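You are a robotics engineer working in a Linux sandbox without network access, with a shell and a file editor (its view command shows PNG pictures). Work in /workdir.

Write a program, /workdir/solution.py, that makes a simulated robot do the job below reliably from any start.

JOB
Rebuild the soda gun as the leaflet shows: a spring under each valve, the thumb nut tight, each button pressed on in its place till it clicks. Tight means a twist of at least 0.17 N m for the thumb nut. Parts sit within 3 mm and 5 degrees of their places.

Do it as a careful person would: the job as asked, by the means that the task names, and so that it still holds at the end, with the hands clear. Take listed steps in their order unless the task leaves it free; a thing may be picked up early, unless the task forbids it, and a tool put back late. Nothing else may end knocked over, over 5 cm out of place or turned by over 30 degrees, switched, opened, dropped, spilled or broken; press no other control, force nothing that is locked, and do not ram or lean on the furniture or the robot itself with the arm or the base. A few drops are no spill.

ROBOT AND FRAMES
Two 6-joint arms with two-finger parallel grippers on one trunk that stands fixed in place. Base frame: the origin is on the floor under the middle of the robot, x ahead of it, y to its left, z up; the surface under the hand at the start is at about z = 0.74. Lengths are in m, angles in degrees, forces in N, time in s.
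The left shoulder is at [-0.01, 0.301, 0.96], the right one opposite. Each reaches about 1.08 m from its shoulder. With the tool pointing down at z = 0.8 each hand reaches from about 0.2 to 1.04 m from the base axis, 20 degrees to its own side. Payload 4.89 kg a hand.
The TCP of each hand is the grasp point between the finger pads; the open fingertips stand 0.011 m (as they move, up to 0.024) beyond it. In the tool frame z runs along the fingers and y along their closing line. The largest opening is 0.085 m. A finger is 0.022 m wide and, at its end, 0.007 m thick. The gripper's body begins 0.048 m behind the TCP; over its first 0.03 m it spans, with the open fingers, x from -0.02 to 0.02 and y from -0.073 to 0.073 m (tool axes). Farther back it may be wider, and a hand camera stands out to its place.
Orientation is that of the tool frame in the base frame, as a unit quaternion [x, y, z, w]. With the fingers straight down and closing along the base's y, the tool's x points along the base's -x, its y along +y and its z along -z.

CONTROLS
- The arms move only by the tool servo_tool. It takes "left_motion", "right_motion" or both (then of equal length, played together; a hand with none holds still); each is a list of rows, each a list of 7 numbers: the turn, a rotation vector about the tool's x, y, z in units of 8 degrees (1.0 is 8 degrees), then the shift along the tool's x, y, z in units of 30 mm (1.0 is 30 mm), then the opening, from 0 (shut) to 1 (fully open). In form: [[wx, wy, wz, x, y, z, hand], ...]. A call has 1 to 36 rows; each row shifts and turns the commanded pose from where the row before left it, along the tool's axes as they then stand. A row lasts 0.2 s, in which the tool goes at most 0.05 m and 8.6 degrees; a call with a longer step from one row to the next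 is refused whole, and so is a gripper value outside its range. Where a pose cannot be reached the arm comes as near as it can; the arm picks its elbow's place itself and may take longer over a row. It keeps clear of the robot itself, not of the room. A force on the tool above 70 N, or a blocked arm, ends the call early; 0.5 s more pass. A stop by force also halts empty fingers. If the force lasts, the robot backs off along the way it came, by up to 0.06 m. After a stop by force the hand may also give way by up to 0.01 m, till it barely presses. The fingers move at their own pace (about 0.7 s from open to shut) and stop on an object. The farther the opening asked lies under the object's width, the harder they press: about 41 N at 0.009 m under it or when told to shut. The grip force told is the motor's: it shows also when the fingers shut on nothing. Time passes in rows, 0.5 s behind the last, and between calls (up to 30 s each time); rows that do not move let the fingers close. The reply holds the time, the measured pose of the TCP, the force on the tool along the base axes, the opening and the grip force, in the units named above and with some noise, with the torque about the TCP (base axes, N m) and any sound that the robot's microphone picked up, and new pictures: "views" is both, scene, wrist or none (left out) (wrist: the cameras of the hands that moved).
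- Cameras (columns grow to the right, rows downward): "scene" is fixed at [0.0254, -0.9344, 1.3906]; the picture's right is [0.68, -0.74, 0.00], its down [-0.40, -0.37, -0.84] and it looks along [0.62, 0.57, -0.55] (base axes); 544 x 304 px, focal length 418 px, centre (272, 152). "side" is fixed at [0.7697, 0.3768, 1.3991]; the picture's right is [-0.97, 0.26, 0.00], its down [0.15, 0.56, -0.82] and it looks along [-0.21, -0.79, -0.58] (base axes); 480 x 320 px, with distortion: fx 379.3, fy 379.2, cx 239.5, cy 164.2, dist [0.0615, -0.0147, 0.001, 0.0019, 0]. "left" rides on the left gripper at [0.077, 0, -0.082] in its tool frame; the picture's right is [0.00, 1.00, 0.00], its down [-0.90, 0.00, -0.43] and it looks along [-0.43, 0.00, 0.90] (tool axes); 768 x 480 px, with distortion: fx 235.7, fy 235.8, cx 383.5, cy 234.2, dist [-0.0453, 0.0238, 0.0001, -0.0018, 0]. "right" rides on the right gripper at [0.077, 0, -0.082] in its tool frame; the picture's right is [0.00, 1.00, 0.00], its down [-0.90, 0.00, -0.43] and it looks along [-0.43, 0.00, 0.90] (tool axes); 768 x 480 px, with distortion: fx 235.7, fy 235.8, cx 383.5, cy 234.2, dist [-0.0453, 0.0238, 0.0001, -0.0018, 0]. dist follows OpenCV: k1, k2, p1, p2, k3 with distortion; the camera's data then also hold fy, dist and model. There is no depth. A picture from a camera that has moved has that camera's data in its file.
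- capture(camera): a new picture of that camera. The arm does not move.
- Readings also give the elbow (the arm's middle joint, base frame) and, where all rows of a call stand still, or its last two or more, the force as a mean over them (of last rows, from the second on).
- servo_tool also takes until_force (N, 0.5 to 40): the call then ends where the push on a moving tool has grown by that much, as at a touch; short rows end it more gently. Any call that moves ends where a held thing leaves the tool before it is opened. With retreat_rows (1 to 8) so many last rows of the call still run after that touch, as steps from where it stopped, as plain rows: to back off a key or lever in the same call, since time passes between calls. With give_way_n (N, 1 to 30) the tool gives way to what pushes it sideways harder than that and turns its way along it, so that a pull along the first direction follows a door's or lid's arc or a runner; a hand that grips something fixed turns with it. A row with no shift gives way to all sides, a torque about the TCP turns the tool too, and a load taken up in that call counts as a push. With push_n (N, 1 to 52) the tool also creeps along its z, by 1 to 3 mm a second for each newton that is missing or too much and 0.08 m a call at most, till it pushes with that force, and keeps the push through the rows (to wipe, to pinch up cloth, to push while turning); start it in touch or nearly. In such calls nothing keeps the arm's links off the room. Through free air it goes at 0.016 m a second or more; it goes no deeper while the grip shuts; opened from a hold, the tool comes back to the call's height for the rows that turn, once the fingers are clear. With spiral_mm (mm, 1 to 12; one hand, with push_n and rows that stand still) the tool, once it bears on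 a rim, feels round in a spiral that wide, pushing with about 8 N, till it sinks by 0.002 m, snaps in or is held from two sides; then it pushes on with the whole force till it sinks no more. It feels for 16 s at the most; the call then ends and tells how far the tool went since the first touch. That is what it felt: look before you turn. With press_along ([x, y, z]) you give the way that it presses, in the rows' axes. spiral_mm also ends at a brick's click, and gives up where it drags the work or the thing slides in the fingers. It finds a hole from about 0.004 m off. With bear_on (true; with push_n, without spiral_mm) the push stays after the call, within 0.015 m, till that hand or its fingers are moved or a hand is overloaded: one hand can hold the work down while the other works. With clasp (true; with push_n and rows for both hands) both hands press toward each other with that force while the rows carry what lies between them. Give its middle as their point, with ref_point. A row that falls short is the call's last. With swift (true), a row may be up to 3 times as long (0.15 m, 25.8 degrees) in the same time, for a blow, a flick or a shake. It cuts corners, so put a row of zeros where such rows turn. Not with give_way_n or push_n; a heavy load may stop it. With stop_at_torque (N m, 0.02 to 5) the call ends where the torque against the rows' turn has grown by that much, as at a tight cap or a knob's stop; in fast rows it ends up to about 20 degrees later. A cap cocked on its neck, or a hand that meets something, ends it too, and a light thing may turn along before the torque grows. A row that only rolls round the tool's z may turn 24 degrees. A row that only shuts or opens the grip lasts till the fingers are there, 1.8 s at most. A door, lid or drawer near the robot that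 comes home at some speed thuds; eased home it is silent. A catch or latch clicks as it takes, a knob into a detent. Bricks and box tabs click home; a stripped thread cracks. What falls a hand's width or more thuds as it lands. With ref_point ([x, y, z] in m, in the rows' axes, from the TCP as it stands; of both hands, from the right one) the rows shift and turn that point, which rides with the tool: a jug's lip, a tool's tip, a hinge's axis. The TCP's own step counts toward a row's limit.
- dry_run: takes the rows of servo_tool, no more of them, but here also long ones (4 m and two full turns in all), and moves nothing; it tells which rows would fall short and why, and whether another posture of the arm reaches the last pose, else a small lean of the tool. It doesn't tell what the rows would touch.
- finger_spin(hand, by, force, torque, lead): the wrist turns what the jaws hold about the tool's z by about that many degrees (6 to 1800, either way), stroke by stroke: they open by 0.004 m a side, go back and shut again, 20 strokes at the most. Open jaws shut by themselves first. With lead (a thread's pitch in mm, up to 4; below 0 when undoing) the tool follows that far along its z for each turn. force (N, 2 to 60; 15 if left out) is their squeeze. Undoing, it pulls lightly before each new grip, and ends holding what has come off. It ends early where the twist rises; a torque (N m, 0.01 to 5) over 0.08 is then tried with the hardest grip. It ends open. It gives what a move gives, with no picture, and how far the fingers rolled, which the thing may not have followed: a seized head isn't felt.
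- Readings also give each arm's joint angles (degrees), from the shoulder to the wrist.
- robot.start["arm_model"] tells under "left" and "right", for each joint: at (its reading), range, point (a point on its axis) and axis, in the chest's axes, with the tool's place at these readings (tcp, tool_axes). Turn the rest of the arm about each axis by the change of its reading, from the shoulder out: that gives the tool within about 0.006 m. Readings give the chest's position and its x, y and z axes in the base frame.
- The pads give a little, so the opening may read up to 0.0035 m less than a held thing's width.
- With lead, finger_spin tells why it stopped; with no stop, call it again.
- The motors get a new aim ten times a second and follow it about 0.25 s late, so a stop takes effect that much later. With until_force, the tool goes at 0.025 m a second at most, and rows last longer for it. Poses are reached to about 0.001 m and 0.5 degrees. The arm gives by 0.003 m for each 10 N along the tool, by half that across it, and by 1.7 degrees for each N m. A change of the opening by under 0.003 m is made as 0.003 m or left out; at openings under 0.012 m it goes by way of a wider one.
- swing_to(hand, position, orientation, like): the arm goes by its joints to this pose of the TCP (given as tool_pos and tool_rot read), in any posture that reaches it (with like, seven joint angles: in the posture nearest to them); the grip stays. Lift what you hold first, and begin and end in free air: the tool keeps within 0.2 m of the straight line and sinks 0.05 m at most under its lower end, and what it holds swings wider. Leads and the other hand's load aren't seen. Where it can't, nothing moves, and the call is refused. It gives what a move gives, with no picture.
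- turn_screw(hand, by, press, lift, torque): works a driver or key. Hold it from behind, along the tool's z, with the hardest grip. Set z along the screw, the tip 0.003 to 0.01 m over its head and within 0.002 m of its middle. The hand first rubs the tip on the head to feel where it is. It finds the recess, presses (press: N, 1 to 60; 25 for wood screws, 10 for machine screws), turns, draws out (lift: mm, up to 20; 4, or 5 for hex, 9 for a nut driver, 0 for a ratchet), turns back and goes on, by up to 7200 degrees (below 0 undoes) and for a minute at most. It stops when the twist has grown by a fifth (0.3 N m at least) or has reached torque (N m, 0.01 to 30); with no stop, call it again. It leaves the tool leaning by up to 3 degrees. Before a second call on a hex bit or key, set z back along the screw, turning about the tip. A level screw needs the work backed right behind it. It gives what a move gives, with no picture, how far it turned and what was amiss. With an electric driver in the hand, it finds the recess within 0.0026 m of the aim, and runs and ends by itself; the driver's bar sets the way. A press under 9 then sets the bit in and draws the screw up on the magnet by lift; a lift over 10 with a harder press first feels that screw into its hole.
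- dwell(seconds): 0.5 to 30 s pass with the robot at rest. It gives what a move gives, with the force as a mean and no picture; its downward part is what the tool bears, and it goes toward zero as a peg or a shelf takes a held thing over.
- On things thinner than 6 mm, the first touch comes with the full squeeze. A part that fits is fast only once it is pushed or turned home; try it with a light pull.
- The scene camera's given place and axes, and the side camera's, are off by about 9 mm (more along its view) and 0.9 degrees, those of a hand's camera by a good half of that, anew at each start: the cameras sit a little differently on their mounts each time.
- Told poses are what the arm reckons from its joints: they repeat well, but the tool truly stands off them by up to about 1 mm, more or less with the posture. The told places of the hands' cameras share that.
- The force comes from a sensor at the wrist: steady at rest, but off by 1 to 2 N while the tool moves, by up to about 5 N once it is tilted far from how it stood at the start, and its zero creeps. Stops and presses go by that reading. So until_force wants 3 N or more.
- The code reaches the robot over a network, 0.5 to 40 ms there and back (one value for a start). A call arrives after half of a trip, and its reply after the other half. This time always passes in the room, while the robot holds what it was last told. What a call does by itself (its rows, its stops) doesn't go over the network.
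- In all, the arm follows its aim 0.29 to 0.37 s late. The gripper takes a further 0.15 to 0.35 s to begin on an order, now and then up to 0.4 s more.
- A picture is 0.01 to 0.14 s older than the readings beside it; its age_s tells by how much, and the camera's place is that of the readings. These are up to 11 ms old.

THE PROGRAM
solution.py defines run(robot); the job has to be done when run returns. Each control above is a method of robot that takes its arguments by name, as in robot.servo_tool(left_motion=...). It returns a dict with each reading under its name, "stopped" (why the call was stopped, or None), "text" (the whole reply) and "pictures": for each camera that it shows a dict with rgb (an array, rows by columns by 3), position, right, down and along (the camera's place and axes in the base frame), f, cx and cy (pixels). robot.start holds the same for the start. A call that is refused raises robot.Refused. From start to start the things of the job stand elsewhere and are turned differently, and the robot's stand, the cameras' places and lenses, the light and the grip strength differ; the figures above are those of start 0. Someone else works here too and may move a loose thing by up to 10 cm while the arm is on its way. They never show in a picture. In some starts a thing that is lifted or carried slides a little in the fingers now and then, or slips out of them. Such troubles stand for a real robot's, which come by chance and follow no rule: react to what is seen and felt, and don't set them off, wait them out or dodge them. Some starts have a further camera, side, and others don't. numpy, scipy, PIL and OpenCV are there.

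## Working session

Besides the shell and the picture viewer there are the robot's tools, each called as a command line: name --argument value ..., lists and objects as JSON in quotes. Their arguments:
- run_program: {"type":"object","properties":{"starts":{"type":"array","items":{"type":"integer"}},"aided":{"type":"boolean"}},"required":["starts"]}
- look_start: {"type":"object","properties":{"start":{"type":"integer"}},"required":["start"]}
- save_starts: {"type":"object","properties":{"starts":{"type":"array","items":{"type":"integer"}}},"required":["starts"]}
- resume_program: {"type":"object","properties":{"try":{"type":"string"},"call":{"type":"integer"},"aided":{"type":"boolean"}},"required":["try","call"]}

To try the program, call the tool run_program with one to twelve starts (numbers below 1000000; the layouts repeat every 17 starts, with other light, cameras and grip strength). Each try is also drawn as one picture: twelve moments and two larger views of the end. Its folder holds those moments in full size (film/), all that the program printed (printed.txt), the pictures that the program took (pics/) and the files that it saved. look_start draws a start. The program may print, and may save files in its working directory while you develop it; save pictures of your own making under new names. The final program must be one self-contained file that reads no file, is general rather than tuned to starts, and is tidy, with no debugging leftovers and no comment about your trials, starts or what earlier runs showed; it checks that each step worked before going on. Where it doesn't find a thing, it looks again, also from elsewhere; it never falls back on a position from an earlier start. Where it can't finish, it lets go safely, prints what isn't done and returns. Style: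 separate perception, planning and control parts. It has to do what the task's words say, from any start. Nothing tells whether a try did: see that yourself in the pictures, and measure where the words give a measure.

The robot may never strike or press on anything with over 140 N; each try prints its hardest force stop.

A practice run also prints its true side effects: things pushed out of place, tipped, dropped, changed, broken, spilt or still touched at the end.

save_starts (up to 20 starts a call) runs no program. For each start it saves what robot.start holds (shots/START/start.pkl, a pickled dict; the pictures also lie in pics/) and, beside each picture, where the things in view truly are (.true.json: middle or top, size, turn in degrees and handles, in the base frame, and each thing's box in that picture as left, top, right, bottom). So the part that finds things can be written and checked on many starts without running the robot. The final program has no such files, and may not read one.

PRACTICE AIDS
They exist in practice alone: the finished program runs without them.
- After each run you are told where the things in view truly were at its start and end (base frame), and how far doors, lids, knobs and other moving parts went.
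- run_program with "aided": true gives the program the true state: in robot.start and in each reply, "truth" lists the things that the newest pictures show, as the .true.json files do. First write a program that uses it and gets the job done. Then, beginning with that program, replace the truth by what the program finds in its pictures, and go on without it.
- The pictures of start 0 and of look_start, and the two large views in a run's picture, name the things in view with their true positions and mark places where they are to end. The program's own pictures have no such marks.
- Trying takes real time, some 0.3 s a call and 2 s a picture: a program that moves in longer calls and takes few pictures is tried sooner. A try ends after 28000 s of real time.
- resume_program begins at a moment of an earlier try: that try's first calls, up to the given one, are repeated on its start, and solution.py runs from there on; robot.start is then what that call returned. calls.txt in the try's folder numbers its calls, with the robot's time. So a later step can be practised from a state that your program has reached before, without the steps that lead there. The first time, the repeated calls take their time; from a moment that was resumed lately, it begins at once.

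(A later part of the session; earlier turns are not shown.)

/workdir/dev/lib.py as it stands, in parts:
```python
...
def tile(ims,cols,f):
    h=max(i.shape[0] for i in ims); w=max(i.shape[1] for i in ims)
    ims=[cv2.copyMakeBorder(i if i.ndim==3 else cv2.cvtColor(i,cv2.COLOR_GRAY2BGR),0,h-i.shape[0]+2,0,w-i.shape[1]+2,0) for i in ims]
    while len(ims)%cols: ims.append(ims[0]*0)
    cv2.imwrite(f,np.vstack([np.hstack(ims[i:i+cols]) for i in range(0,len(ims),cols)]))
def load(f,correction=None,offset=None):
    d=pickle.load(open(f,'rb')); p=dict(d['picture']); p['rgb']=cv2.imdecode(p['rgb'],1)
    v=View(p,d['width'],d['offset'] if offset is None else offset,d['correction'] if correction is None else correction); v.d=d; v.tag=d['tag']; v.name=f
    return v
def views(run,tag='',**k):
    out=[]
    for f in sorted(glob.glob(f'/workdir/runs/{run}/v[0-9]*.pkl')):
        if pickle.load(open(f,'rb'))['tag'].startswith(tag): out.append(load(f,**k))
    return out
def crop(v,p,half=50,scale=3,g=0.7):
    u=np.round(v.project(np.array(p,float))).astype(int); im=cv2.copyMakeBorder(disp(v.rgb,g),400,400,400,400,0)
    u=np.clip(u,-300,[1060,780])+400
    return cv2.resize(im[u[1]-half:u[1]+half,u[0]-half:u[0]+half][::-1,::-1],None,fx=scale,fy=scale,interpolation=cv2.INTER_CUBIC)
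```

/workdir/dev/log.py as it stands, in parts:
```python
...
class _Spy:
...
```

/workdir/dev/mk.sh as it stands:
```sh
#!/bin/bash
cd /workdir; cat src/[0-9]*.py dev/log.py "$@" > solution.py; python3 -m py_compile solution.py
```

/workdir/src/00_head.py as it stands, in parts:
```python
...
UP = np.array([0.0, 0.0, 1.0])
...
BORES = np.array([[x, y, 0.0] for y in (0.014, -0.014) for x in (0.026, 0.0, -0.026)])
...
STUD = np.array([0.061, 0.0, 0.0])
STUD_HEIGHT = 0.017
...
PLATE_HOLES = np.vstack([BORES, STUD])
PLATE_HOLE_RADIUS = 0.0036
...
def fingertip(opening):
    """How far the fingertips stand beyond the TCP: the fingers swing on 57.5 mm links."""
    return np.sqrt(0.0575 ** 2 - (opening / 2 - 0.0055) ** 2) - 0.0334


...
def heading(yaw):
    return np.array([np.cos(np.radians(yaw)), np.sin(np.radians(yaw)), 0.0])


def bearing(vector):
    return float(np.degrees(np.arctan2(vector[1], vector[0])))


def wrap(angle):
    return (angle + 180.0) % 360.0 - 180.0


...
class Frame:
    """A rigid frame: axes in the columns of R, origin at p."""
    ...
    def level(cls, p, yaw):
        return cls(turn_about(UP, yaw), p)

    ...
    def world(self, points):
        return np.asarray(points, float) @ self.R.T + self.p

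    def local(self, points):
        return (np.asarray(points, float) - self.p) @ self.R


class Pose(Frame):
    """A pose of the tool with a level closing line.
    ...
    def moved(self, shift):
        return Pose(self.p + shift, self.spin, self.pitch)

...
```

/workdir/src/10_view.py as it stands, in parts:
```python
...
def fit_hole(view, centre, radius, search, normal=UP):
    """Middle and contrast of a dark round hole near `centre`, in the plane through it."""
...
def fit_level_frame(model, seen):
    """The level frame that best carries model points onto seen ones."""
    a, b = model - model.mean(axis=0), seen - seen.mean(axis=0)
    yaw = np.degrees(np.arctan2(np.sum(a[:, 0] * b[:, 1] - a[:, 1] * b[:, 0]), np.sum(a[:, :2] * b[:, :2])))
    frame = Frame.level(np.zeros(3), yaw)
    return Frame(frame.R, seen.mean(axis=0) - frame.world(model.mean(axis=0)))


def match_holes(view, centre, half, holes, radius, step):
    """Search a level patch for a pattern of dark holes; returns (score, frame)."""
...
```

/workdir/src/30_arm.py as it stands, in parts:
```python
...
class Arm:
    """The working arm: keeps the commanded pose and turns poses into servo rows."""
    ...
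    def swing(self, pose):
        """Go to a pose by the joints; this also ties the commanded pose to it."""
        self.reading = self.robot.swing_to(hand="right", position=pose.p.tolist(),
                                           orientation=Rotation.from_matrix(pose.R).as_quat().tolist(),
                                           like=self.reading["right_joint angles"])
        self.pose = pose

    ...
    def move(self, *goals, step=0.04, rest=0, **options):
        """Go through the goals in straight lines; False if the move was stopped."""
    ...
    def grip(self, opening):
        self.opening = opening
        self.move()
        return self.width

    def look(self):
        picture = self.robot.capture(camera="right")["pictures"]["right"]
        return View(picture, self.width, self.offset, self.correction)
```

View /tmp/a.png

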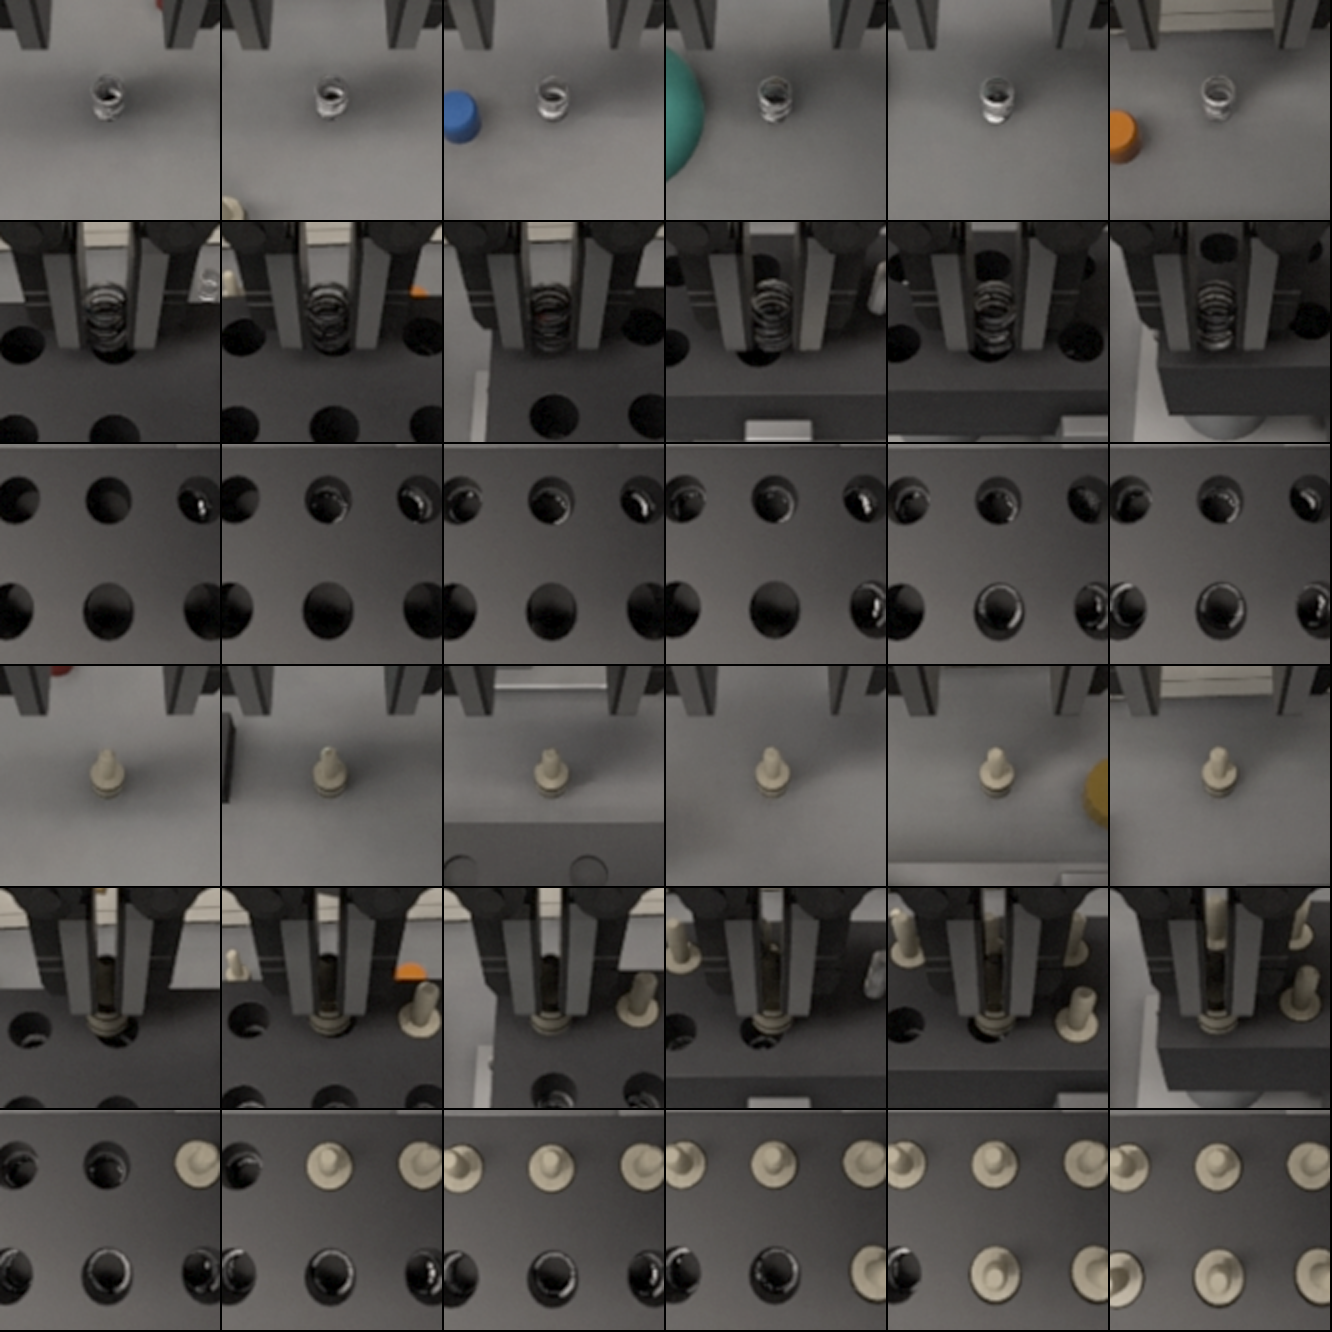

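```bash
cd /workdir; cat > dev/e6.py <<'E'
def run(robot):
    robot=_Spy(robot); arm=Arm(robot)
    arm.offset,arm.correction,gp,gy=_pk.load(open('/workdir/runs/007_start3/cal2.pkl','rb')); gun=Frame.level(gp,gy)
    arm.swing(Pose([0.74,-0.2,0.92],0)); arm.opening=0.075
    arm.move(Pose([0.74,-0.15,0.90],0),rest=2)
    robot.tag='plate'; v=arm.look()
    sc,pl=match_holes(v,[0.69,-0.15,0.759],0.1,PLATE_HOLES,PLATE_HOLE_RADIUS,0.001)
    pl=fit_level_frame(PLATE_HOLES,np.array([fit_hole(v,b,PLATE_HOLE_RADIUS,0.002)[0] for b in pl.world(PLATE_HOLES)]))
    print('plate',sc,pl.p,pl.yaw,pl.world([0.0145,0,0]))
    tip=fingertip(0.058); print(tip)
    g=Pose(pl.world([0.0145,0,-0.0075+tip]),wrap(pl.yaw)); arm.opening=0.072
    arm.move(g.moved(UP*0.12),g.moved(UP*0.03),rest=2); robot.tag='pre plate'; arm.look()
    arm.move(g,step=0.01,rest=1); arm.grip(0.04)
    arm.move(g.moved(UP*0.02),step=0.01)
    at=Pose(gun.world([0.0145,0,-0.0075+tip+0.006]),gun.yaw)
    arm.move(Pose([*g.p[:2],0.92],g.spin),Pose([*at.p[:2],0.92],at.spin),at.moved(UP*0.022),rest=2)
    robot.tag='held plate'; v=arm.look()
    for h in PLATE_HOLES:
        c,s=fit_hole(v,gun.world(h+[0,0,0.028]),PLATE_HOLE_RADIUS,0.002); print(gun.local(c)-h,s)
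    arm.move(at.moved(-UP*0.003),step=0.002,until_force=4); arm.move(rest=3)
    print('above seat',arm.position-at.p)
    robot.tag='down plate'; v=arm.look()
    if arm.position[2]-at.p[2]>0.006:
        arm.move(rest=2,push_n=4,spiral_mm=3); arm.move(rest=2); arm.pose=Pose(arm.position,at.spin)
        print('above seat',arm.position-at.p)
    arm.grip(0.07); arm.move(arm.pose.moved(UP*0.06),step=0.015)
    s0=gun.yaw+90
    arm.move(Pose(gun.p+heading(s0)*0.07+UP*0.07,s0),rest=2); robot.tag='done plate'; arm.look()
    # nut
    xy=[0.759,-0.451]; arm.opening=0.045; tip=fingertip(0.025)
    g=Pose([*xy,0.74+0.005+tip],0)
    arm.move(Pose([*arm.pose.p[:2],0.92],s0),Pose([*xy,0.92],0),g.moved(UP*0.05),rest=2); robot.tag='pre nut'; arm.look()
    arm.move(g,step=0.015,rest=1); arm.grip(0.0)
    at=Pose(gun.world(STUD+[0,0,STUD_HEIGHT+0.005+tip]),s0)
    arm.move(Pose([*xy,0.92],0),Pose([*at.p[:2],0.92],s0),at.moved(UP*0.005),rest=2); robot.tag='held nut'; arm.look()
    arm.move(at.moved(-UP*0.014),step=0.002,until_force=4); arm.move(rest=3)
    print('nut',arm.position-at.p); robot.tag='down nut'; arm.look()
E
dev/mk.sh dev/e6.py; tail -3 runs/007_start3/calls.txt
```

```text
198 345.2 s swing_to
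199 346.1 s servo_tool
200 346.1 s capture
```

resume_program --try "007_start3" --call 200

```text
start 3: the program ran to its end; ended at 383 s after 26 calls; force stops 0; side effects: sg nut is still touched; picture: runs/008_start3/film.png
truly, at the start (base frame, m): valve spring middle [0.574, -0.05, 0.748], turned -26.0 degrees; valve spool middle [0.767, -0.406, 0.754], turned -161.0 degrees; valve spring middle [0.788, -0.343, 0.748], turned 113.0 degrees; valve spool middle [0.481, -0.059, 0.754], turned 46.0 degrees; valve spring middle [0.655, -0.068, 0.748], turned 14.0 degrees; valve spool middle [0.602, -0.318, 0.754], turned -68.0 degrees; valve spring middle [0.439, -0.293, 0.748], turned -68.0 degrees; valve spool middle [0.723, -0.543, 0.754], turned 27.0 degrees; valve spring middle [0.407, -0.208, 0.748], turned -64.0 degrees; valve spool middle [0.396, -0.259, 0.754], turned 138.0 degrees; valve spring middle [0.569, -0.459, 0.748], turned -74.0 degrees; valve spool middle [0.776, -0.219, 0.754], turned 112.0 degrees; button plate middle [0.698, -0.15, 0.756], turned 7.0 degrees; thumb nut middle [0.759, -0.451, 0.748], turned 54.0 degrees; white push button middle [0.513, -0.426, 0.747], turned 53.0 degrees; yellow push button middle [0.459, -0.405, 0.747], turned -6.0 degrees
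truly, at the end (base frame, m): valve spring middle [0.677, -0.295, 0.805], turned -16.0 degrees; valve spool middle [0.677, -0.269, 0.827], turned -161.0 degrees; valve spring middle [0.677, -0.243, 0.805], turned 101.0 degrees; valve spool middle [0.704, -0.268, 0.827], turned 48.0 degrees; valve spring middle [0.677, -0.269, 0.805], turned 13.0 degrees; valve spool middle [0.704, -0.243, 0.827], turned -68.0 degrees; valve spring middle [0.705, -0.269, 0.805], turned -74.0 degrees; valve spool middle [0.677, -0.295, 0.827], turned 28.0 degrees; valve spring middle [0.704, -0.294, 0.805], turned -74.0 degrees; valve spool middle [0.705, -0.295, 0.827], turned 139.0 degrees; valve spring middle [0.705, -0.242, 0.805], turned -76.0 degrees; valve spool middle [0.677, -0.243, 0.827], turned 112.0 degrees; button plate middle [0.691, -0.285, 0.828], turned -90.0 degrees; thumb nut middle [0.691, -0.33, 0.845], turned 55.0 degrees; white push button middle [0.513, -0.426, 0.747], turned 53.0 degrees; yellow push button middle [0.459, -0.405, 0.747], turned -6.0 degrees
0.019078567053607706
  #4 servo  t351.6 p[0.6967, -0.1501, 0.8004] F[0.0, 0.1, 0.6] T[-0.02, -0.01, 0.02] w0.0724 f0 
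  #5 look pre plate
  #6 servo  t353.1 p[0.6964, -0.1505, 0.7703] F[-0.1, -0.1, 0.8] T[0.02, -0.03, 0.02] w0.0724 f0 
  #7 servo  t354.4 p[0.6964, -0.1505, 0.7705] F[-0.1, -0.1, 1.1] T[0.0, -0.03, 0.02] w0.0581 f32 
  #8 servo  t355.4 p[0.6963, -0.1504, 0.791] F[-0.1, -0.4, -0.1] T[0.08, -0.03, -0.01] w0.0581 f32 
  #9 servo  t360.3 p[0.6903, -0.283, 0.8649] F[0.6, -0.3, 0.4] T[0.05, 0.07, 0.01] w0.0581 f32 
  #10 look held plate
[0.0007 0.0005 0.028 ] 2.219235103600287e-05
[0.0004 0.0005 0.028 ] 2.591426049369577e-05
[0.0002 0.0004 0.028 ] 2.5178504114428202e-05
[0.0003 0.0004 0.028 ] 1.1240758345191148e-05
[0.0002 0.0004 0.028 ] 8.78499484504745e-06
[0.0002 0.0004 0.028 ] 6.260414394392618e-06
[0.001  0.0006 0.028 ] 3.196142398770047e-05
  #11 servo {'until_force': 4} t363.5 p[0.6904, -0.2831, 0.8445] F[0.1, 0.3, 1.6] T[-0.05, 0.02, 0.01] w0.0581 f32 {'stopped': "stopped in row 13 (right hand): the force on the tool changed by as much as was asked; the commanded pose now lies on the row's line, as far along as the tool got"}
  #12 servo  t364.8 p[0.6904, -0.2831, 0.8445] F[0.0, 0.1, 1.0] T[-0.03, 0.01, 0.01] w0.0581 f32 
above seat [0.0001 0.0003 0.0019]
  #13 look down plate
  #14 servo  t366.1 p[0.6903, -0.2831, 0.8445] F[0.1, 0.1, 1.1] T[-0.02, 0.01, 0.01] w0.0705 f0 
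  #15 servo  t367.6 p[0.69, -0.2829, 0.9046] F[-0.3, -0.3, 0.1] T[0.05, -0.05, 0.0] w0.0705 f0 
  #16 servo  t371.0 p[0.76, -0.2684, 0.8948] F[-0.8, -0.6, 0.8] T[0.08, -0.13, 0.01] w0.0705 f0 
  #17 look done plate
  #18 servo  t374.0 p[0.7589, -0.4509, 0.8191] F[0.5, -0.1, 0.6] T[0.02, 0.05, 0.0] w0.0451 f0 
  #19 look pre nut
  #20 servo  t375.7 p[0.759, -0.4508, 0.7687] F[-0.2, 0.2, 0.6] T[-0.04, -0.04, 0.01] w0.0451 f0 
  #21 servo  t377.1 p[0.759, -0.4508, 0.7686] F[-0.3, 0.4, 0.6] T[-0.07, -0.05, 0.02] w0.0243 f32 
  #22 servo  t380.2 p[0.6907, -0.3299, 0.8755] F[-0.1, -0.5, 0.4] T[0.06, -0.03, 0.0] w0.0243 f32 
  #23 look held nut
  #24 servo {'until_force': 4} t382.2 p[0.6904, -0.3299, 0.8656] F[-0.8, 0.6, 1.4] T[-0.14, -0.07, 0.01] w0.0243 f32 {'stopped': "stopped in row 7 (right hand): the force on the tool changed by as much as was asked; the commanded pose now lies on the row's line, as far along as the tool got"}
  #25 servo  t383.5 p[0.6904, -0.3299, 0.8656] F[-0.3, 0.4, 1.3] T[-0.1, -0.02, 0.0] w0.0243 f32 
nut [-0.0002  0.     -0.0051]
  #26 look down nut
```

```bash
cd /workdir; tail -2 runs/008_start3/calls.txt; head -3 runs/008_start3/calls.txt; head -8 runs/008_start3/printed.txt | cut -c1-200; cat > dev/e7.py <<'E'
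def run(robot):
    robot=_Spy(robot); arm=Arm(robot)
    arm.offset,arm.correction,gp,gy=_pk.load(open('/workdir/runs/007_start3/cal2.pkl','rb')); gun=Frame.level(gp,gy)
    s0=gun.yaw+90; arm.pose=Pose(arm.position,s0)
    for k in range(4):
        arm.reading=robot.finger_spin(hand='right',by=1800,force=15,torque=0.22,lead=1.0)
        print(arm.reading['text'].replace('\n',' | ')); robot.tag='spin'; arm.look()
        if arm.stopped: break
E
dev/mk.sh dev/e7.py
```

```text
225 383.5 s servo_tool
226 383.5 s capture
1 1.6 s swing_to
2 3.2 s swing_to
3 4.3 s servo_tool
  #1 swing  t347.1 p[0.7401, -0.1999, 0.9199] F[-0.2, -0.1, 0.1] T[0.02, -0.02, 0.0] w0.0200 f0 
  #2 servo  t349.2 p[0.7404, -0.1505, 0.8998] F[0.6, -0.4, 0.5] T[0.04, 0.06, 0.0] w0.0753 f0 
  #3 look plate
plate 0.8501164317131042 [ 0.6821 -0.1524  0.759 ] 7.693266804617369 [ 0.6965 -0.1504  0.759 ]
0.019078567053607706
  #4 servo  t351.6 p[0.6967, -0.1501, 0.8004] F[0.0, 0.1, 0.6] T[-0.02, -0.01, 0.02] w0.0724 f0 
  #5 look pre plate
  #6 servo  t353.1 p[0.6964, -0.1505, 0.7703] F[-0.1, -0.1, 0.8] T[0.02, -0.03, 0.02] w0.0724 f0 
```

resume_program --try "008_start3" --call 226

```text
start 3: the program ran to its end; ended at 550 s after 6 calls; force stops 0; side effects: none; picture: runs/009_start3/film.png
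truly, at the start (base frame, m): valve spring middle [0.574, -0.05, 0.748], turned -26.0 degrees; valve spool middle [0.767, -0.406, 0.754], turned -161.0 degrees; valve spring middle [0.788, -0.343, 0.748], turned 113.0 degrees; valve spool middle [0.481, -0.059, 0.754], turned 46.0 degrees; valve spring middle [0.655, -0.068, 0.748], turned 14.0 degrees; valve spool middle [0.602, -0.318, 0.754], turned -68.0 degrees; valve spring middle [0.439, -0.293, 0.748], turned -68.0 degrees; valve spool middle [0.723, -0.543, 0.754], turned 27.0 degrees; valve spring middle [0.407, -0.208, 0.748], turned -64.0 degrees; valve spool middle [0.396, -0.259, 0.754], turned 138.0 degrees; valve spring middle [0.569, -0.459, 0.748], turned -74.0 degrees; valve spool middle [0.776, -0.219, 0.754], turned 112.0 degrees; button plate middle [0.698, -0.15, 0.756], turned 7.0 degrees; thumb nut middle [0.759, -0.451, 0.748], turned 54.0 degrees; white push button middle [0.513, -0.426, 0.747], turned 53.0 degrees; yellow push button middle [0.459, -0.405, 0.747], turned -6.0 degrees
truly, at the end (base frame, m): valve spool middle [0.676, -0.269, 0.827], turned -160.0 degrees; valve spool middle [0.704, -0.269, 0.827], turned 48.0 degrees; valve spool middle [0.704, -0.243, 0.827], turned -67.0 degrees; valve spool middle [0.676, -0.295, 0.827], turned 29.0 degrees; valve spool middle [0.704, -0.295, 0.827], turned 139.0 degrees; valve spool middle [0.676, -0.243, 0.827], turned 112.0 degrees; button plate middle [0.69, -0.285, 0.828], turned -90.0 degrees; thumb nut middle [0.69, -0.33, 0.839], turned 28.0 degrees; white push button middle [0.513, -0.426, 0.747], turned 53.0 degrees; yellow push button middle [0.459, -0.405, 0.747], turned -6.0 degrees; red push button middle [0.457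, -0.236, 0.747], turned -176.0 degrees; blue push button middle [0.563, -0.425, 0.747], turned -21.0 degrees; green push button middle [0.506, -0.586, 0.747], turned 85.0 degrees; orange push button middle [0.774, -0.308, 0.747], turned -81.0 degrees; soda gun middle [0.69, -0.355, 0.794], turned -90.0 degrees; valve holder middle [0.54, -0.265, 0.746], turned -90.0 degrees
, 28.8, 0.0, 96.4, 124.9, 90.6, 155.9] | right_elbow: [0.265, -0.426, 1.3321] | chest position: [-0.0, 0.0001, 0.9599] | chest axes: [[1.0, 0.0, 0.0], [0.0, 1.0, 0.0], [0.0, 0.0, 1.0]] | fingers rolled: 1060.0 | strokes: 7
  #2 look spin
  #3 finge {'by': 1800, 'force': 15, 'torque': 0.22, 'lead': 1.0} t514.4 p[0.6898, -0.3302, 0.8604] F[0.5, -0.4, 0.3] T[0.05, 0.08, -0.01] w0.0373 f0 {'fingers rolled': 900.0, 'strokes': 6}
clock: 514.4 | left_tool_pos: [0.4497, 0.3004, 1.1199] | left_tool_rot: [0.0, 1.0, 0.0, 0.0] | left_wrist_force: [-0.4, 0.3, -0.7] | left_mean force: [-0.51, 0.13, -0.49] | left_torque: [-0.04, -0.03, 0.04] | left_width: 0.0853 | left_finger_force: 0.0 | left_joint angles: [-2.1, -14.6, 0.0, 105.9, 91.4, 90.0, -2.1] | left_elbow: [-0.046, 0.4091, 1.3711] | right_tool_pos: [0.6898, -0.3302, 0.8604] | right_tool_rot: [0.984, 0.18, -0.007, -0.002] | right_wrist_force: [0.5, -0.4, 0.3] | right_mean force: [0.61, -0.35, 0.3] | right_torque: [0.05, 0.08, -0.01] | right_width: 0.0373 | right_finger_force: 0.1 | right_joint angles: [-4.1, 29.1, 0.0, 96.4, 124.5, 90.0, 155.3] | right_elbow: [0.2667, -0.4279, 1.331] | chest position: [-0.0, 0.0001, 0.9599] | chest axes: [[1.0, 0.0, 0.0], [0.0, 1.0, 0.0], [0.0, 0.0, 1.0]] | fingers rolled: 900.0 | strokes: 6
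  #4 look spin
  #5 finge {'by': 1800, 'force': 15, 'torque': 0.22, 'lead': 1.0} t550.1 p[0.6901, -0.3299, 0.8602] F[0.2, 0.2, 0.9] T[-0.05, 0.01, -0.01] w0.0351 f0 {'stopped': 'the twist at the wrist rose to the torque asked for', 'fingers rolled': 239.0, 'strokes': 4}
clock: 550.1 | left_tool_pos: [0.4497, 0.3004, 1.1199] | left_tool_rot: [0.0, 1.0, 0.0, 0.0] | left_wrist_force: [-0.6, -0.1, -0.5] | left_mean force: [-0.49, -0.05, -0.48] | left_torque: [0.01, -0.06, 0.03] | left_width: 0.0853 | left_finger_force: 0.1 | left_joint angles: [-2.1, -14.6, 0.0, 105.9, 91.4, 90.0, -2.1] | left_elbow: [-0.046, 0.4091, 1.3711] | right_tool_pos: [0.6901, -0.3299, 0.8602] | right_tool_rot: [-0.057, 0.998, -0.001, -0.008] | right_wrist_force: [0.2, 0.2, 0.9] | right_mean force: [0.2, 0.23, 1.08] | right_torque: [-0.05, 0.01, -0.01] | right_width: 0.0351 | right_finger_force: 0.0 | right_joint angles: [-3.9, 29.1, 0.0, 96.3, 124.6, 90.2, -10.4] | right_elbow: [0.2669, -0.4271, 1.3309] | chest position: [-0.0, 0.0001, 0.9599] | chest axes: [[1.0, 0.0, 0.0], [0.0, 1.0, 0.0], [0.0, 0.0, 1.0]] | fingers rolled: 239.0 | strokes: 4 | stopped: the twist at the wrist rose to the torque asked for
  #6 look spin
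```

```bash
cd /workdir; cut -c1-330 runs/009_start3/printed.txt | head -3; ls runs/009_start3; cat > dev/t2.py <<'E'
exec(open('/workdir/dev/lib.py').read())
ims=[]
for v in views('008_start3')+views('009_start3'):
    p=v.tool.world([0,0,0.03]) if 'done' not in v.tag and v.tag!='plate' else v.tool.world([0.06,0,0.1])
    ims.append(crop(v,p,110,1.5))
tile(ims,4,'/tmp/a.png')
E
python3 dev/t2.py
```

```text
  #1 finge {'by': 1800, 'force': 15, 'torque': 0.22, 'lead': 1.0} t451.2 p[0.6907, -0.3292, 0.8632] F[0.5, 0.3, 0.4] T[-0.03, 0.05, 0.01] w0.0375 f0 {'fingers rolled': 1060.0, 'strokes': 7}
clock: 451.2 | left_tool_pos: [0.4497, 0.3004, 1.1199] | left_tool_rot: [0.0, 1.0, 0.0, 0.0] | left_wrist_force: [-0.5, 0.0, -0.6] | left_mean force: [-0.45, 0.12, -0.48] | left_torque: [0.01, -0.05, 0.03] | left_width: 0.0853 | left_finger_force: 0.0 | left_joint angles: [-2.1, -14.6, 0.0, 105.9, 91.4, 90.0, -2.1] | left_elbow:
  #2 look spin
calls.txt
film
film.png
pics
printed.txt
solution.py
v0002.pkl
v0004.pkl
v0006.pkl
```

View /tmp/a.png

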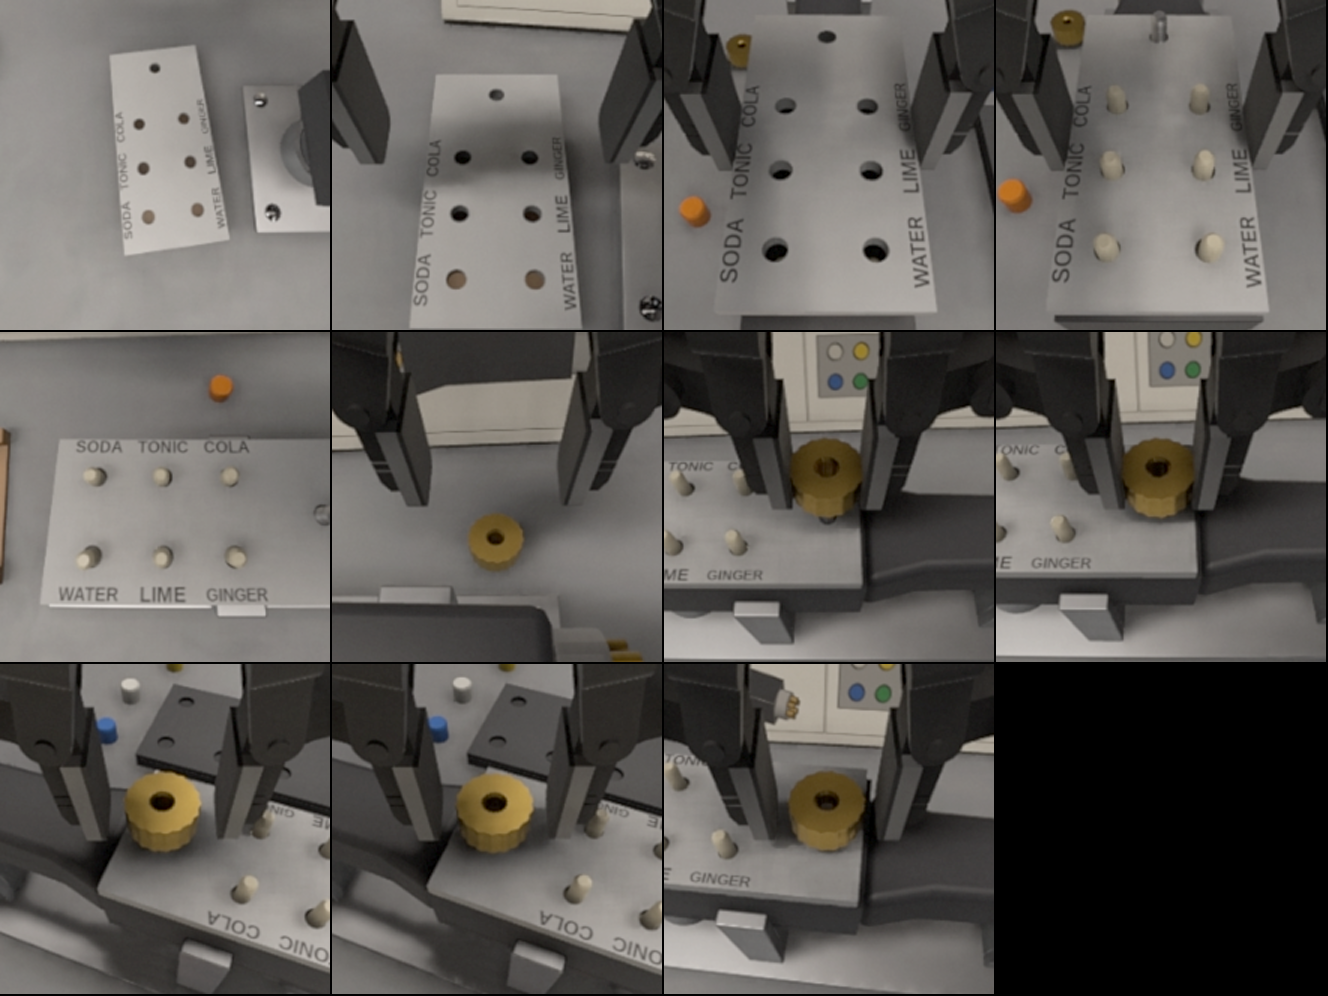

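```bash
cd /workdir; tail -2 runs/009_start3/calls.txt; cat > dev/e8.py <<'E'
def run(robot):
    robot=_Spy(robot); arm=Arm(robot)
    arm.offset,arm.correction,gp,gy=_pk.load(open('/workdir/runs/007_start3/cal2.pkl','rb')); gun=Frame.level(gp,gy)
    s0=gun.yaw+90; arm.opening=0.04
    p=arm.position
    arm.swing(Pose(p+UP*0.04,s0+20)); arm.move(Pose(gun.world(STUD)+UP*(p[2]-0.825),s0+20),step=0.015,rest=2)
    arm.grip(0)
    arm.move(rest=3)
    for k in range(30):
        arm.move(Pose(arm.pose.p,arm.pose.spin-2),rest=3)
        R=Rotation.from_quat(arm.reading['right_tool_rot']).as_matrix()
        print('ANG',arm.pose.spin,round(bearing(-R[:,0]),1),arm.reading['right_torque'],arm.reading['right_joint angles'][6])
        if abs(arm.reading['right_torque'][2])>0.9: break
    print(arm.reading['text'])
E
dev/mk.sh dev/e8.py
```

```text
231 550.1 s finger_spin
232 550.1 s capture
```

resume_program --try "009_start3" --call 232

```text
start 3: the program ran to its end; ended at 599 s after 34 calls; force stops 0; side effects: sg nut is still touched; picture: runs/010_start3/film.png
truly, at the start (base frame, m): valve spring middle [0.574, -0.05, 0.748], turned -26.0 degrees; valve spool middle [0.767, -0.406, 0.754], turned -161.0 degrees; valve spring middle [0.788, -0.343, 0.748], turned 113.0 degrees; valve spool middle [0.481, -0.059, 0.754], turned 46.0 degrees; valve spring middle [0.655, -0.068, 0.748], turned 14.0 degrees; valve spool middle [0.602, -0.318, 0.754], turned -68.0 degrees; valve spring middle [0.439, -0.293, 0.748], turned -68.0 degrees; valve spool middle [0.723, -0.543, 0.754], turned 27.0 degrees; valve spring middle [0.407, -0.208, 0.748], turned -64.0 degrees; valve spool middle [0.396, -0.259, 0.754], turned 138.0 degrees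; valve spring middle [0.569, -0.459, 0.748], turned -74.0 degrees; valve spool middle [0.776, -0.219, 0.754], turned 112.0 degrees; button plate middle [0.698, -0.15, 0.756], turned 7.0 degrees; thumb nut middle [0.759, -0.451, 0.748], turned 54.0 degrees; white push button middle [0.513, -0.426, 0.747], turned 53.0 degrees; yellow push button middle [0.459, -0.405, 0.747], turned -6.0 degrees
truly, at the end (base frame, m): valve spool middle [0.677, -0.269, 0.827], turned -161.0 degrees; valve spool middle [0.705, -0.269, 0.827], turned 47.0 degrees; valve spool middle [0.705, -0.243, 0.827], turned -68.0 degrees; valve spool middle [0.677, -0.295, 0.827], turned 28.0 degrees; valve spool middle [0.705, -0.295, 0.827], turned 138.0 degrees; valve spool middle [0.677, -0.243, 0.827], turned 112.0 degrees; button plate middle [0.691, -0.285, 0.828], turned -90.0 degrees; thumb nut middle [0.69, -0.33, 0.839], turned 10.0 degrees; white push button middle [0.513, -0.426, 0.747], turned 53.0 degrees; yellow push button middle [0.459, -0.405, 0.747], turned -6.0 degrees; red push button middle [0.457, -0.236, 0.747], turned -176.0 degrees; blue push button middle [0.563, -0.425, 0.747], turned -21.0 degrees; green push button middle [0.506, -0.586, 0.747], turned 85.0 degrees; orange push button middle [0.774, -0.308, 0.747], turned -81.0 degrees; soda gun middle [0.69, -0.355, 0.794], turned -90.0 degrees; valve holder middle [0.54, -0.265, 0.746], turned -90.0 degrees
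903, -0.3298, 0.8602] F[-1.0, -0.5, 1.9] T[0.09, -0.05, 0.24] w0.0243 f31 
ANG -19.55677998264025 -19.2 [0.09, -0.05, 0.24] 15.1
  #25 servo  t586.2 p[0.6902, -0.3298, 0.8602] F[0.8, 0.5, 0.9] T[-0.03, -0.05, 0.36] w0.0243 f32 
ANG -21.55677998264025 -20.9 [-0.03, -0.05, 0.36] 16.9
  #26 servo  t587.7 p[0.6902, -0.3298, 0.8602] F[0.3, 0.5, 0.4] T[-0.21, 0.02, 0.24] w0.0243 f32 
ANG -23.55677998264025 -23.1 [-0.21, 0.02, 0.24] 19.0
  #27 servo  t589.1 p[0.6902, -0.3298, 0.8601] F[0.0, 0.2, 0.7] T[0.11, -0.05, 0.27] w0.0248 f32 
ANG -25.55677998264025 -25.3 [0.11, -0.05, 0.27] 21.2
  #28 servo  t590.6 p[0.6902, -0.3298, 0.8601] F[0.1, 0.3, 0.9] T[0.12, -0.06, 0.23] w0.0248 f32 
ANG -27.55677998264025 -27.1 [0.12, -0.06, 0.23] 23.0
  #29 servo  t592.1 p[0.6902, -0.3297, 0.8601] F[0.7, 1.3, 0.7] T[-0.15, 0.07, 0.29] w0.0248 f32 
ANG -29.55677998264025 -29.2 [-0.15, 0.07, 0.29] 25.2
  #30 servo  t593.5 p[0.6902, -0.3297, 0.8601] F[1.2, 1.2, 0.8] T[-0.26, 0.15, 0.26] w0.0248 f32 
ANG -31.55677998264025 -31.2 [-0.26, 0.15, 0.26] 27.2
  #31 servo  t595.0 p[0.6902, -0.3297, 0.8601] F[-0.1, -0.1, 1.2] T[-0.11, 0.05, 0.24] w0.0248 f32 
ANG -33.55677998264025 -33.2 [-0.11, 0.05, 0.24] 29.2
  #32 servo  t596.5 p[0.6902, -0.3297, 0.8601] F[0.8, 0.7, 0.5] T[-0.19, 0.11, 0.17] w0.0248 f32 
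ANG -35.55677998264025 -35.2 [-0.19, 0.11, 0.17] 31.1
  #33 servo  t597.9 p[0.6902, -0.3297, 0.8601] F[0.1, 0.2, 1.2] T[-0.15, 0.05, 0.15] w0.0248 f32 
ANG -37.55677998264025 -37.1 [-0.15, 0.05, 0.15] 33.0
  #34 servo  t599.4 p[0.6901, -0.3296, 0.8601] F[0.4, 0.3, 0.0] T[-0.17, 0.04, 0.12] w0.0248 f32 
ANG -39.55677998264025 -39.4 [-0.17, 0.04, 0.12] 35.4
clock: 599.4
left_tool_pos: [0.4497, 0.3004, 1.1199]
left_tool_rot: [0.0, 1.0, 0.0, 0.0]
left_wrist_force: [-0.8, -0.3, -0.5]
left_mean force: [-0.72, -0.16, -0.36]
left_torque: [0.04, -0.08, 0.03]
left_width: 0.0853
left_finger_force: 0.1
left_joint angles: [-2.1, -14.6, 0.0, 105.9, 91.4, 90.0, -2.1]
left_elbow: [-0.046, 0.4091, 1.3711]
right_tool_pos: [0.6901, -0.3296, 0.8601]
right_tool_rot: [0.337, 0.941, 0.001, -0.001]
right_wrist_force: [0.4, 0.3, 0.0]
right_mean force: [0.23, 0.21, 0.27]
right_torque: [-0.17, 0.04, 0.12]
right_width: 0.0248
right_finger_force: 31.7
right_joint angles: [-4.0, 28.8, 0.0, 97.1, 125.9, 89.9, 35.4]
right_elbow: [0.265, -0.4269, 1.332]
right joints allow a turn about the tool's z of: [140.0, -210.0]
chest position: [-0.0, 0.0001, 0.9599]
chest axes: [[1.0, 0.0, 0.0], [0.0, 1.0, 0.0], [0.0, 0.0, 1.0]]
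```

```bash
cd /workdir; grep ANG runs/010_start3/printed.txt; head -5 runs/010_start3/printed.txt
```

```text
ANG 18.44322001735975 18.6 [-0.16, 0.01, 0.11] -22.7
ANG 16.44322001735975 16.8 [-0.09, 0.1, 0.08] -20.8
ANG 14.44322001735975 14.7 [-0.1, -0.02, 0.07] -18.7
ANG 12.44322001735975 12.6 [-0.12, 0.04, -0.01] -16.7
ANG 10.44322001735975 10.6 [0.05, 0.15, -0.02] -14.6
ANG 8.44322001735975 8.4 [-0.09, 0.05, -0.04] -12.4
ANG 6.443220017359749 6.8 [-0.05, 0.03, 0.09] -10.8
ANG 4.443220017359749 4.7 [0.14, -0.01, 0.11] -8.7
ANG 2.4432200173597494 3.0 [-0.25, 0.0, 0.29] -7.0
ANG 0.44322001735974936 0.8 [-0.25, 0.02, 0.24] -4.8
ANG -1.5567799826402506 -0.9 [-0.17, 0.1, 0.28] -3.1
ANG -3.5567799826402506 -3.0 [0.14, 0.01, 0.16] -1.0
ANG -5.556779982640251 -5.0 [-0.18, 0.05, 0.33] 1.0
ANG -7.556779982640251 -6.9 [0.18, -0.03, 0.27] 2.8
ANG -9.55677998264025 -8.9 [-0.16, 0.07, 0.37] 4.8
ANG -11.55677998264025 -10.9 [0.05, -0.08, 0.36] 6.9
ANG -13.55677998264025 -12.9 [0.17, -0.02, 0.27] 8.9
ANG -15.55677998264025 -15.1 [-0.12, 0.06, 0.35] 10.9
ANG -17.55677998264025 -17.1 [0.13, -0.08, 0.22] 13.0
ANG -19.55677998264025 -19.2 [0.09, -0.05, 0.24] 15.1
ANG -21.55677998264025 -20.9 [-0.03, -0.05, 0.36] 16.9
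ANG -23.55677998264025 -23.1 [-0.21, 0.02, 0.24] 19.0
ANG -25.55677998264025 -25.3 [0.11, -0.05, 0.27] 21.2
ANG -27.55677998264025 -27.1 [0.12, -0.06, 0.23] 23.0
ANG -29.55677998264025 -29.2 [-0.15, 0.07, 0.29] 25.2
ANG -31.55677998264025 -31.2 [-0.26, 0.15, 0.26] 27.2
ANG -33.55677998264025 -33.2 [-0.11, 0.05, 0.24] 29.2
ANG -35.55677998264025 -35.2 [-0.19, 0.11, 0.17] 31.1
ANG -37.55677998264025 -37.1 [-0.15, 0.05, 0.15] 33.0
ANG -39.55677998264025 -39.4 [-0.17, 0.04, 0.12] 35.4
  #1 swing  t551.3 p[0.6901, -0.3297, 0.9001] F[0.1, 0.4, -0.7] T[-0.05, 0.0, -0.02] w0.0351 f0 
  #2 servo  t553.0 p[0.6902, -0.3299, 0.8603] F[0.4, -0.1, 0.7] T[0.01, 0.07, 0.0] w0.0405 f0 
  #3 servo  t554.2 p[0.6902, -0.33, 0.8604] F[0.1, -0.1, 1.2] T[0.13, 0.05, -0.04] w0.0248 f32 
  #4 servo  t555.5 p[0.6902, -0.3299, 0.8604] F[0.7, 0.3, 0.7] T[-0.17, 0.03, 0.0] w0.0248 f32 
  #5 servo  t557.0 p[0.6902, -0.3299, 0.8604] F[0.3, 0.3, 1.0] T[-0.16, 0.01, 0.11] w0.0248 f32 
```

```bash
cd /workdir; cat > dev/e8.py <<'E'
def run(robot):
    arm=Arm(robot)
    arm.offset,arm.correction,gp,gy=_pk.load(open('/workdir/runs/007_start3/cal2.pkl','rb')); gun=Frame.level(gp,gy)
    s0=gun.yaw+90; arm.opening=0.04
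    p=arm.position
    arm.swing(Pose(p+UP*0.04,-100)); arm.move(Pose(p+UP*0.04,120)); arm.move(Pose(gun.world(STUD)+UP*(p[2]-0.825),120),step=0.015,rest=2)
    arm.grip(0)
    arm.move(rest=3)
    for k in range(44):
        arm.move(Pose(arm.pose.p,arm.pose.spin-6),rest=2)
        ts=[arm.reading['right_torque'][2]]
        for j in range(3):
            arm.reading=robot.dwell(seconds=0.5); ts.append(arm.reading['right_torque'][2])
        t=[x for x in robot.capture(camera='right')['truth'] if 'nut' in x['name']] 
        print('ANG',arm.pose.spin,ts,round(np.mean(ts),3),arm.width,[{k:v for k,v in x.items() if k not in('name','size','box')} for x in t],[l for l in arm.reading['text'].split('\n') if 'sound' in l])
E
dev/mk.sh dev/e8.py
```

```text
(no output)
```

resume_program --try "009_start3" --call 230 --aided true

```text
start 3: the program ran to its end; ended at 716 s after 225 calls; force stops 0; side effects: sg nut is still touched; picture: runs/011_start3/film.png
truly, at the start (base frame, m): valve spring middle [0.574, -0.05, 0.748], turned -26.0 degrees; valve spool middle [0.767, -0.406, 0.754], turned -161.0 degrees; valve spring middle [0.788, -0.343, 0.748], turned 113.0 degrees; valve spool middle [0.481, -0.059, 0.754], turned 46.0 degrees; valve spring middle [0.655, -0.068, 0.748], turned 14.0 degrees; valve spool middle [0.602, -0.318, 0.754], turned -68.0 degrees; valve spring middle [0.439, -0.293, 0.748], turned -68.0 degrees; valve spool middle [0.723, -0.543, 0.754], turned 27.0 degrees; valve spring middle [0.407, -0.208, 0.748], turned -64.0 degrees; valve spool middle [0.396, -0.259, 0.754], turned 138.0 degrees; valve spring middle [0.569, -0.459, 0.748], turned -74.0 degrees; valve spool middle [0.776, -0.219, 0.754],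 turned 112.0 degrees; button plate middle [0.698, -0.15, 0.756], turned 7.0 degrees; thumb nut middle [0.759, -0.451, 0.748], turned 54.0 degrees; white push button middle [0.513, -0.426, 0.747], turned 53.0 degrees; yellow push button middle [0.459, -0.405, 0.747], turned -6.0 degrees
truly, at the end (base frame, m): valve spool middle [0.677, -0.269, 0.827], turned -161.0 degrees; valve spool middle [0.705, -0.269, 0.827], turned 47.0 degrees; valve spool middle [0.705, -0.243, 0.827], turned -68.0 degrees; valve spool middle [0.677, -0.295, 0.827], turned 28.0 degrees; valve spool middle [0.704, -0.295, 0.827], turned 138.0 degrees; valve spool middle [0.677, -0.243, 0.827], turned 112.0 degrees; button plate middle [0.691, -0.285, 0.828], turned -90.0 degrees; thumb nut middle [0.69, -0.33, 0.839], turned 17.0 degrees; white push button middle [0.513, -0.426, 0.747], turned 53.0 degrees; yellow push button middle [0.459, -0.405, 0.747], turned -6.0 degrees; red push button middle [0.457, -0.236, 0.747], turned -176.0 degrees; blue push button middle [0.563, -0.425, 0.747], turned -21.0 degrees; green push button middle [0.506, -0.586, 0.747], turned 85.0 degrees; orange push button middle [0.774, -0.308, 0.747], turned -81.0 degrees; soda gun middle [0.69, -0.355, 0.795], turned -90.0 degrees; valve holder middle [0.54, -0.265, 0.746], turned -90.0 degrees
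5 0.0243 [{'centre': [0.69, -0.33, 0.839], 'yaw': 106.0, 'tilt': 0, 'foot_top_z': [0.831, 0.847]}] []
ANG -48.0 [0.02, 0.0, 0.01, 0.0] 0.008 0.0243 [{'centre': [0.69, -0.33, 0.839], 'yaw': 101.0, 'tilt': 0, 'foot_top_z': [0.831, 0.847]}] []
ANG -54.0 [0.03, 0.03, 0.01, 0.02] 0.022 0.0243 [{'centre': [0.69, -0.33, 0.839], 'yaw': 95.0, 'tilt': 0, 'foot_top_z': [0.831, 0.847]}] []
ANG -60.0 [-0.02, -0.03, -0.02, -0.02] -0.023 0.0243 [{'centre': [0.69, -0.33, 0.839], 'yaw': 89.0, 'tilt': 0, 'foot_top_z': [0.831, 0.847]}] []
ANG -66.0 [0.03, 0.02, 0.02, 0.01] 0.02 0.0243 [{'centre': [0.69, -0.33, 0.839], 'yaw': 83.0, 'tilt': 0, 'foot_top_z': [0.831, 0.847]}] []
ANG -72.0 [0.02, 0.02, 0.0, -0.01] 0.008 0.0243 [{'centre': [0.691, -0.33, 0.839], 'yaw': 77.0, 'tilt': 0, 'foot_top_z': [0.831, 0.847]}] []
ANG -78.0 [0.01, -0.01, -0.02, -0.02] -0.01 0.024 [{'centre': [0.69, -0.33, 0.839], 'yaw': 71.0, 'tilt': 0, 'foot_top_z': [0.831, 0.847]}] []
ANG -84.0 [0.02, 0.01, -0.01, 0.0] 0.005 0.024 [{'centre': [0.69, -0.33, 0.839], 'yaw': 66.0, 'tilt': 0, 'foot_top_z': [0.831, 0.847]}] []
ANG -90.0 [-0.03, -0.03, -0.03, -0.03] -0.03 0.0235 [{'centre': [0.69, -0.33, 0.839], 'yaw': 64.0, 'tilt': 0, 'foot_top_z': [0.831, 0.847]}] []
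ANG -96.0 [0.03, 0.01, -0.01, -0.02] 0.002 0.0232 [{'centre': [0.69, -0.33, 0.839], 'yaw': 59.0, 'tilt': 0, 'foot_top_z': [0.831, 0.847]}] []
ANG -102.0 [0.07, 0.05, 0.03, 0.0] 0.038 0.0232 [{'centre': [0.69, -0.33, 0.839], 'yaw': 54.0, 'tilt': 0, 'foot_top_z': [0.831, 0.847]}] []
ANG -108.0 [0.07, 0.04, 0.04, 0.03] 0.045 0.0232 [{'centre': [0.69, -0.33, 0.839], 'yaw': 48.0, 'tilt': 0, 'foot_top_z': [0.831, 0.847]}] []
ANG -114.0 [0.08, 0.05, 0.03, 0.01] 0.042 0.0232 [{'centre': [0.69, -0.33, 0.839], 'yaw': 42.0, 'tilt': 0, 'foot_top_z': [0.831, 0.847]}] []
ANG -120.0 [0.13, 0.08, 0.06, 0.07] 0.085 0.0232 [{'centre': [0.69, -0.33, 0.839], 'yaw': 37.0, 'tilt': 0, 'foot_top_z': [0.831, 0.847]}] []
ANG -126.0 [0.24, 0.09, 0.12, 0.04] 0.122 0.0232 [{'centre': [0.69, -0.33, 0.839], 'yaw': 32.0, 'tilt': 0, 'foot_top_z': [0.831, 0.847]}] []
ANG -132.0 [0.35, 0.17, 0.07, 0.07] 0.165 0.0232 [{'centre': [0.69, -0.33, 0.839], 'yaw': 27.0, 'tilt': 0, 'foot_top_z': [0.831, 0.847]}] []
ANG -138.0 [0.27, 0.15, 0.16, 0.19] 0.192 0.0232 [{'centre': [0.69, -0.33, 0.839], 'yaw': 21.0, 'tilt': 0, 'foot_top_z': [0.831, 0.847]}] []
ANG -144.0 [0.43, 0.23, 0.16, 0.08] 0.225 0.0235 [{'centre': [0.69, -0.33, 0.839], 'yaw': 17.0, 'tilt': 0, 'foot_top_z': [0.831, 0.847]}] []
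```

```bash
cd /workdir; cat > dev/e9.py <<'E'
def run(robot):
    robot=_Spy(robot); arm=Arm(robot)
    arm.offset,arm.correction,gp,gy=_pk.load(open('/workdir/runs/007_start3/cal2.pkl','rb')); gun=Frame.level(gp,gy)
    s0=gun.yaw; arm.opening=0.032
    arm.swing(Pose(arm.position+UP*0.06,0))
    bs=[(0.457,-0.236),(0.459,-0.405),(0.513,-0.426),(0.774,-0.308),(0.506,-0.586),(0.563,-0.425)]
    offs=[(0,0),(0,0),(0,0.002),(0.002,0),(0.001,0.001),(0,0)]
    for i,xy in enumerate(bs):
        print('=====',i)
        tip=0.024; arm.opening=0.032; sp=0 if i!=5 else 90
        g=Pose([*xy,0.74+0.007+tip],sp)
        arm.move(Pose([*arm.pose.p[:2],0.92],arm.pose.spin),Pose([*xy,0.92],sp),g.moved(UP*0.05),rest=2); robot.tag=f'pre button {i}'; arm.look()
        arm.move(g,step=0.015,rest=1); arm.grip(0)
        at=Pose(gun.world(BORES[i]+[*offs[i],0.016+0.007+tip]),s0)
        arm.move(Pose([*xy,0.92],sp),Pose([*at.p[:2],0.92],s0),at.moved(UP*0.005),rest=2); robot.tag=f'held button {i}'; arm.look()
        arm.move(at.moved(-UP*0.010),step=0.002,until_force=4); arm.move(rest=3)
        print('touch',arm.position-at.p)
        if i in(2,3,4) and arm.position[2]-at.p[2]>-0.002:
            arm.move(rest=2,push_n=4,spiral_mm=4); arm.move(rest=2); arm.pose=Pose(arm.position,s0); print('spiral',arm.position-at.p)
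        if i%2==1:
            arm.grip(0.02); arm.move(arm.pose.moved(UP*0.03),step=0.01); arm.grip(0); robot.tag=f'set button {i}'; arm.move(rest=2); arm.look()
            at=Pose(gun.world(BORES[i]+[0,0,0.016+0.014+tip]),s0)
            arm.move(at.moved(UP*0.004),rest=1); arm.move(at.moved(-UP*0.010),step=0.002,until_force=4); arm.move(rest=3)
            print('touch top',arm.position-at.p)
        for k in range(16):
            arm.move(arm.pose.moved(-UP*0.0012),rest=3)
            print('PRESS',round(arm.position[2]-at.p[2],4),round(arm.pose.p[2]-at.p[2],4),arm.reading['right_mean force'],[l for l in arm.reading['text'].split('\n') if 'sound' in l or 'click' in l])
            if arm.force[2]>28: break
        arm.move(arm.pose.moved(UP*0.008),step=0.004,rest=2)
        if i%2==0: arm.grip(0.02)
        arm.move(arm.pose.moved(UP*0.03),step=0.01)
        arm.move(Pose(gun.p+heading(s0)*0.07+UP*0.08,s0),rest=2); robot.tag=f'done button {i}'; arm.look()
E
dev/mk.sh dev/e9.py
```

```text
(no output)
```

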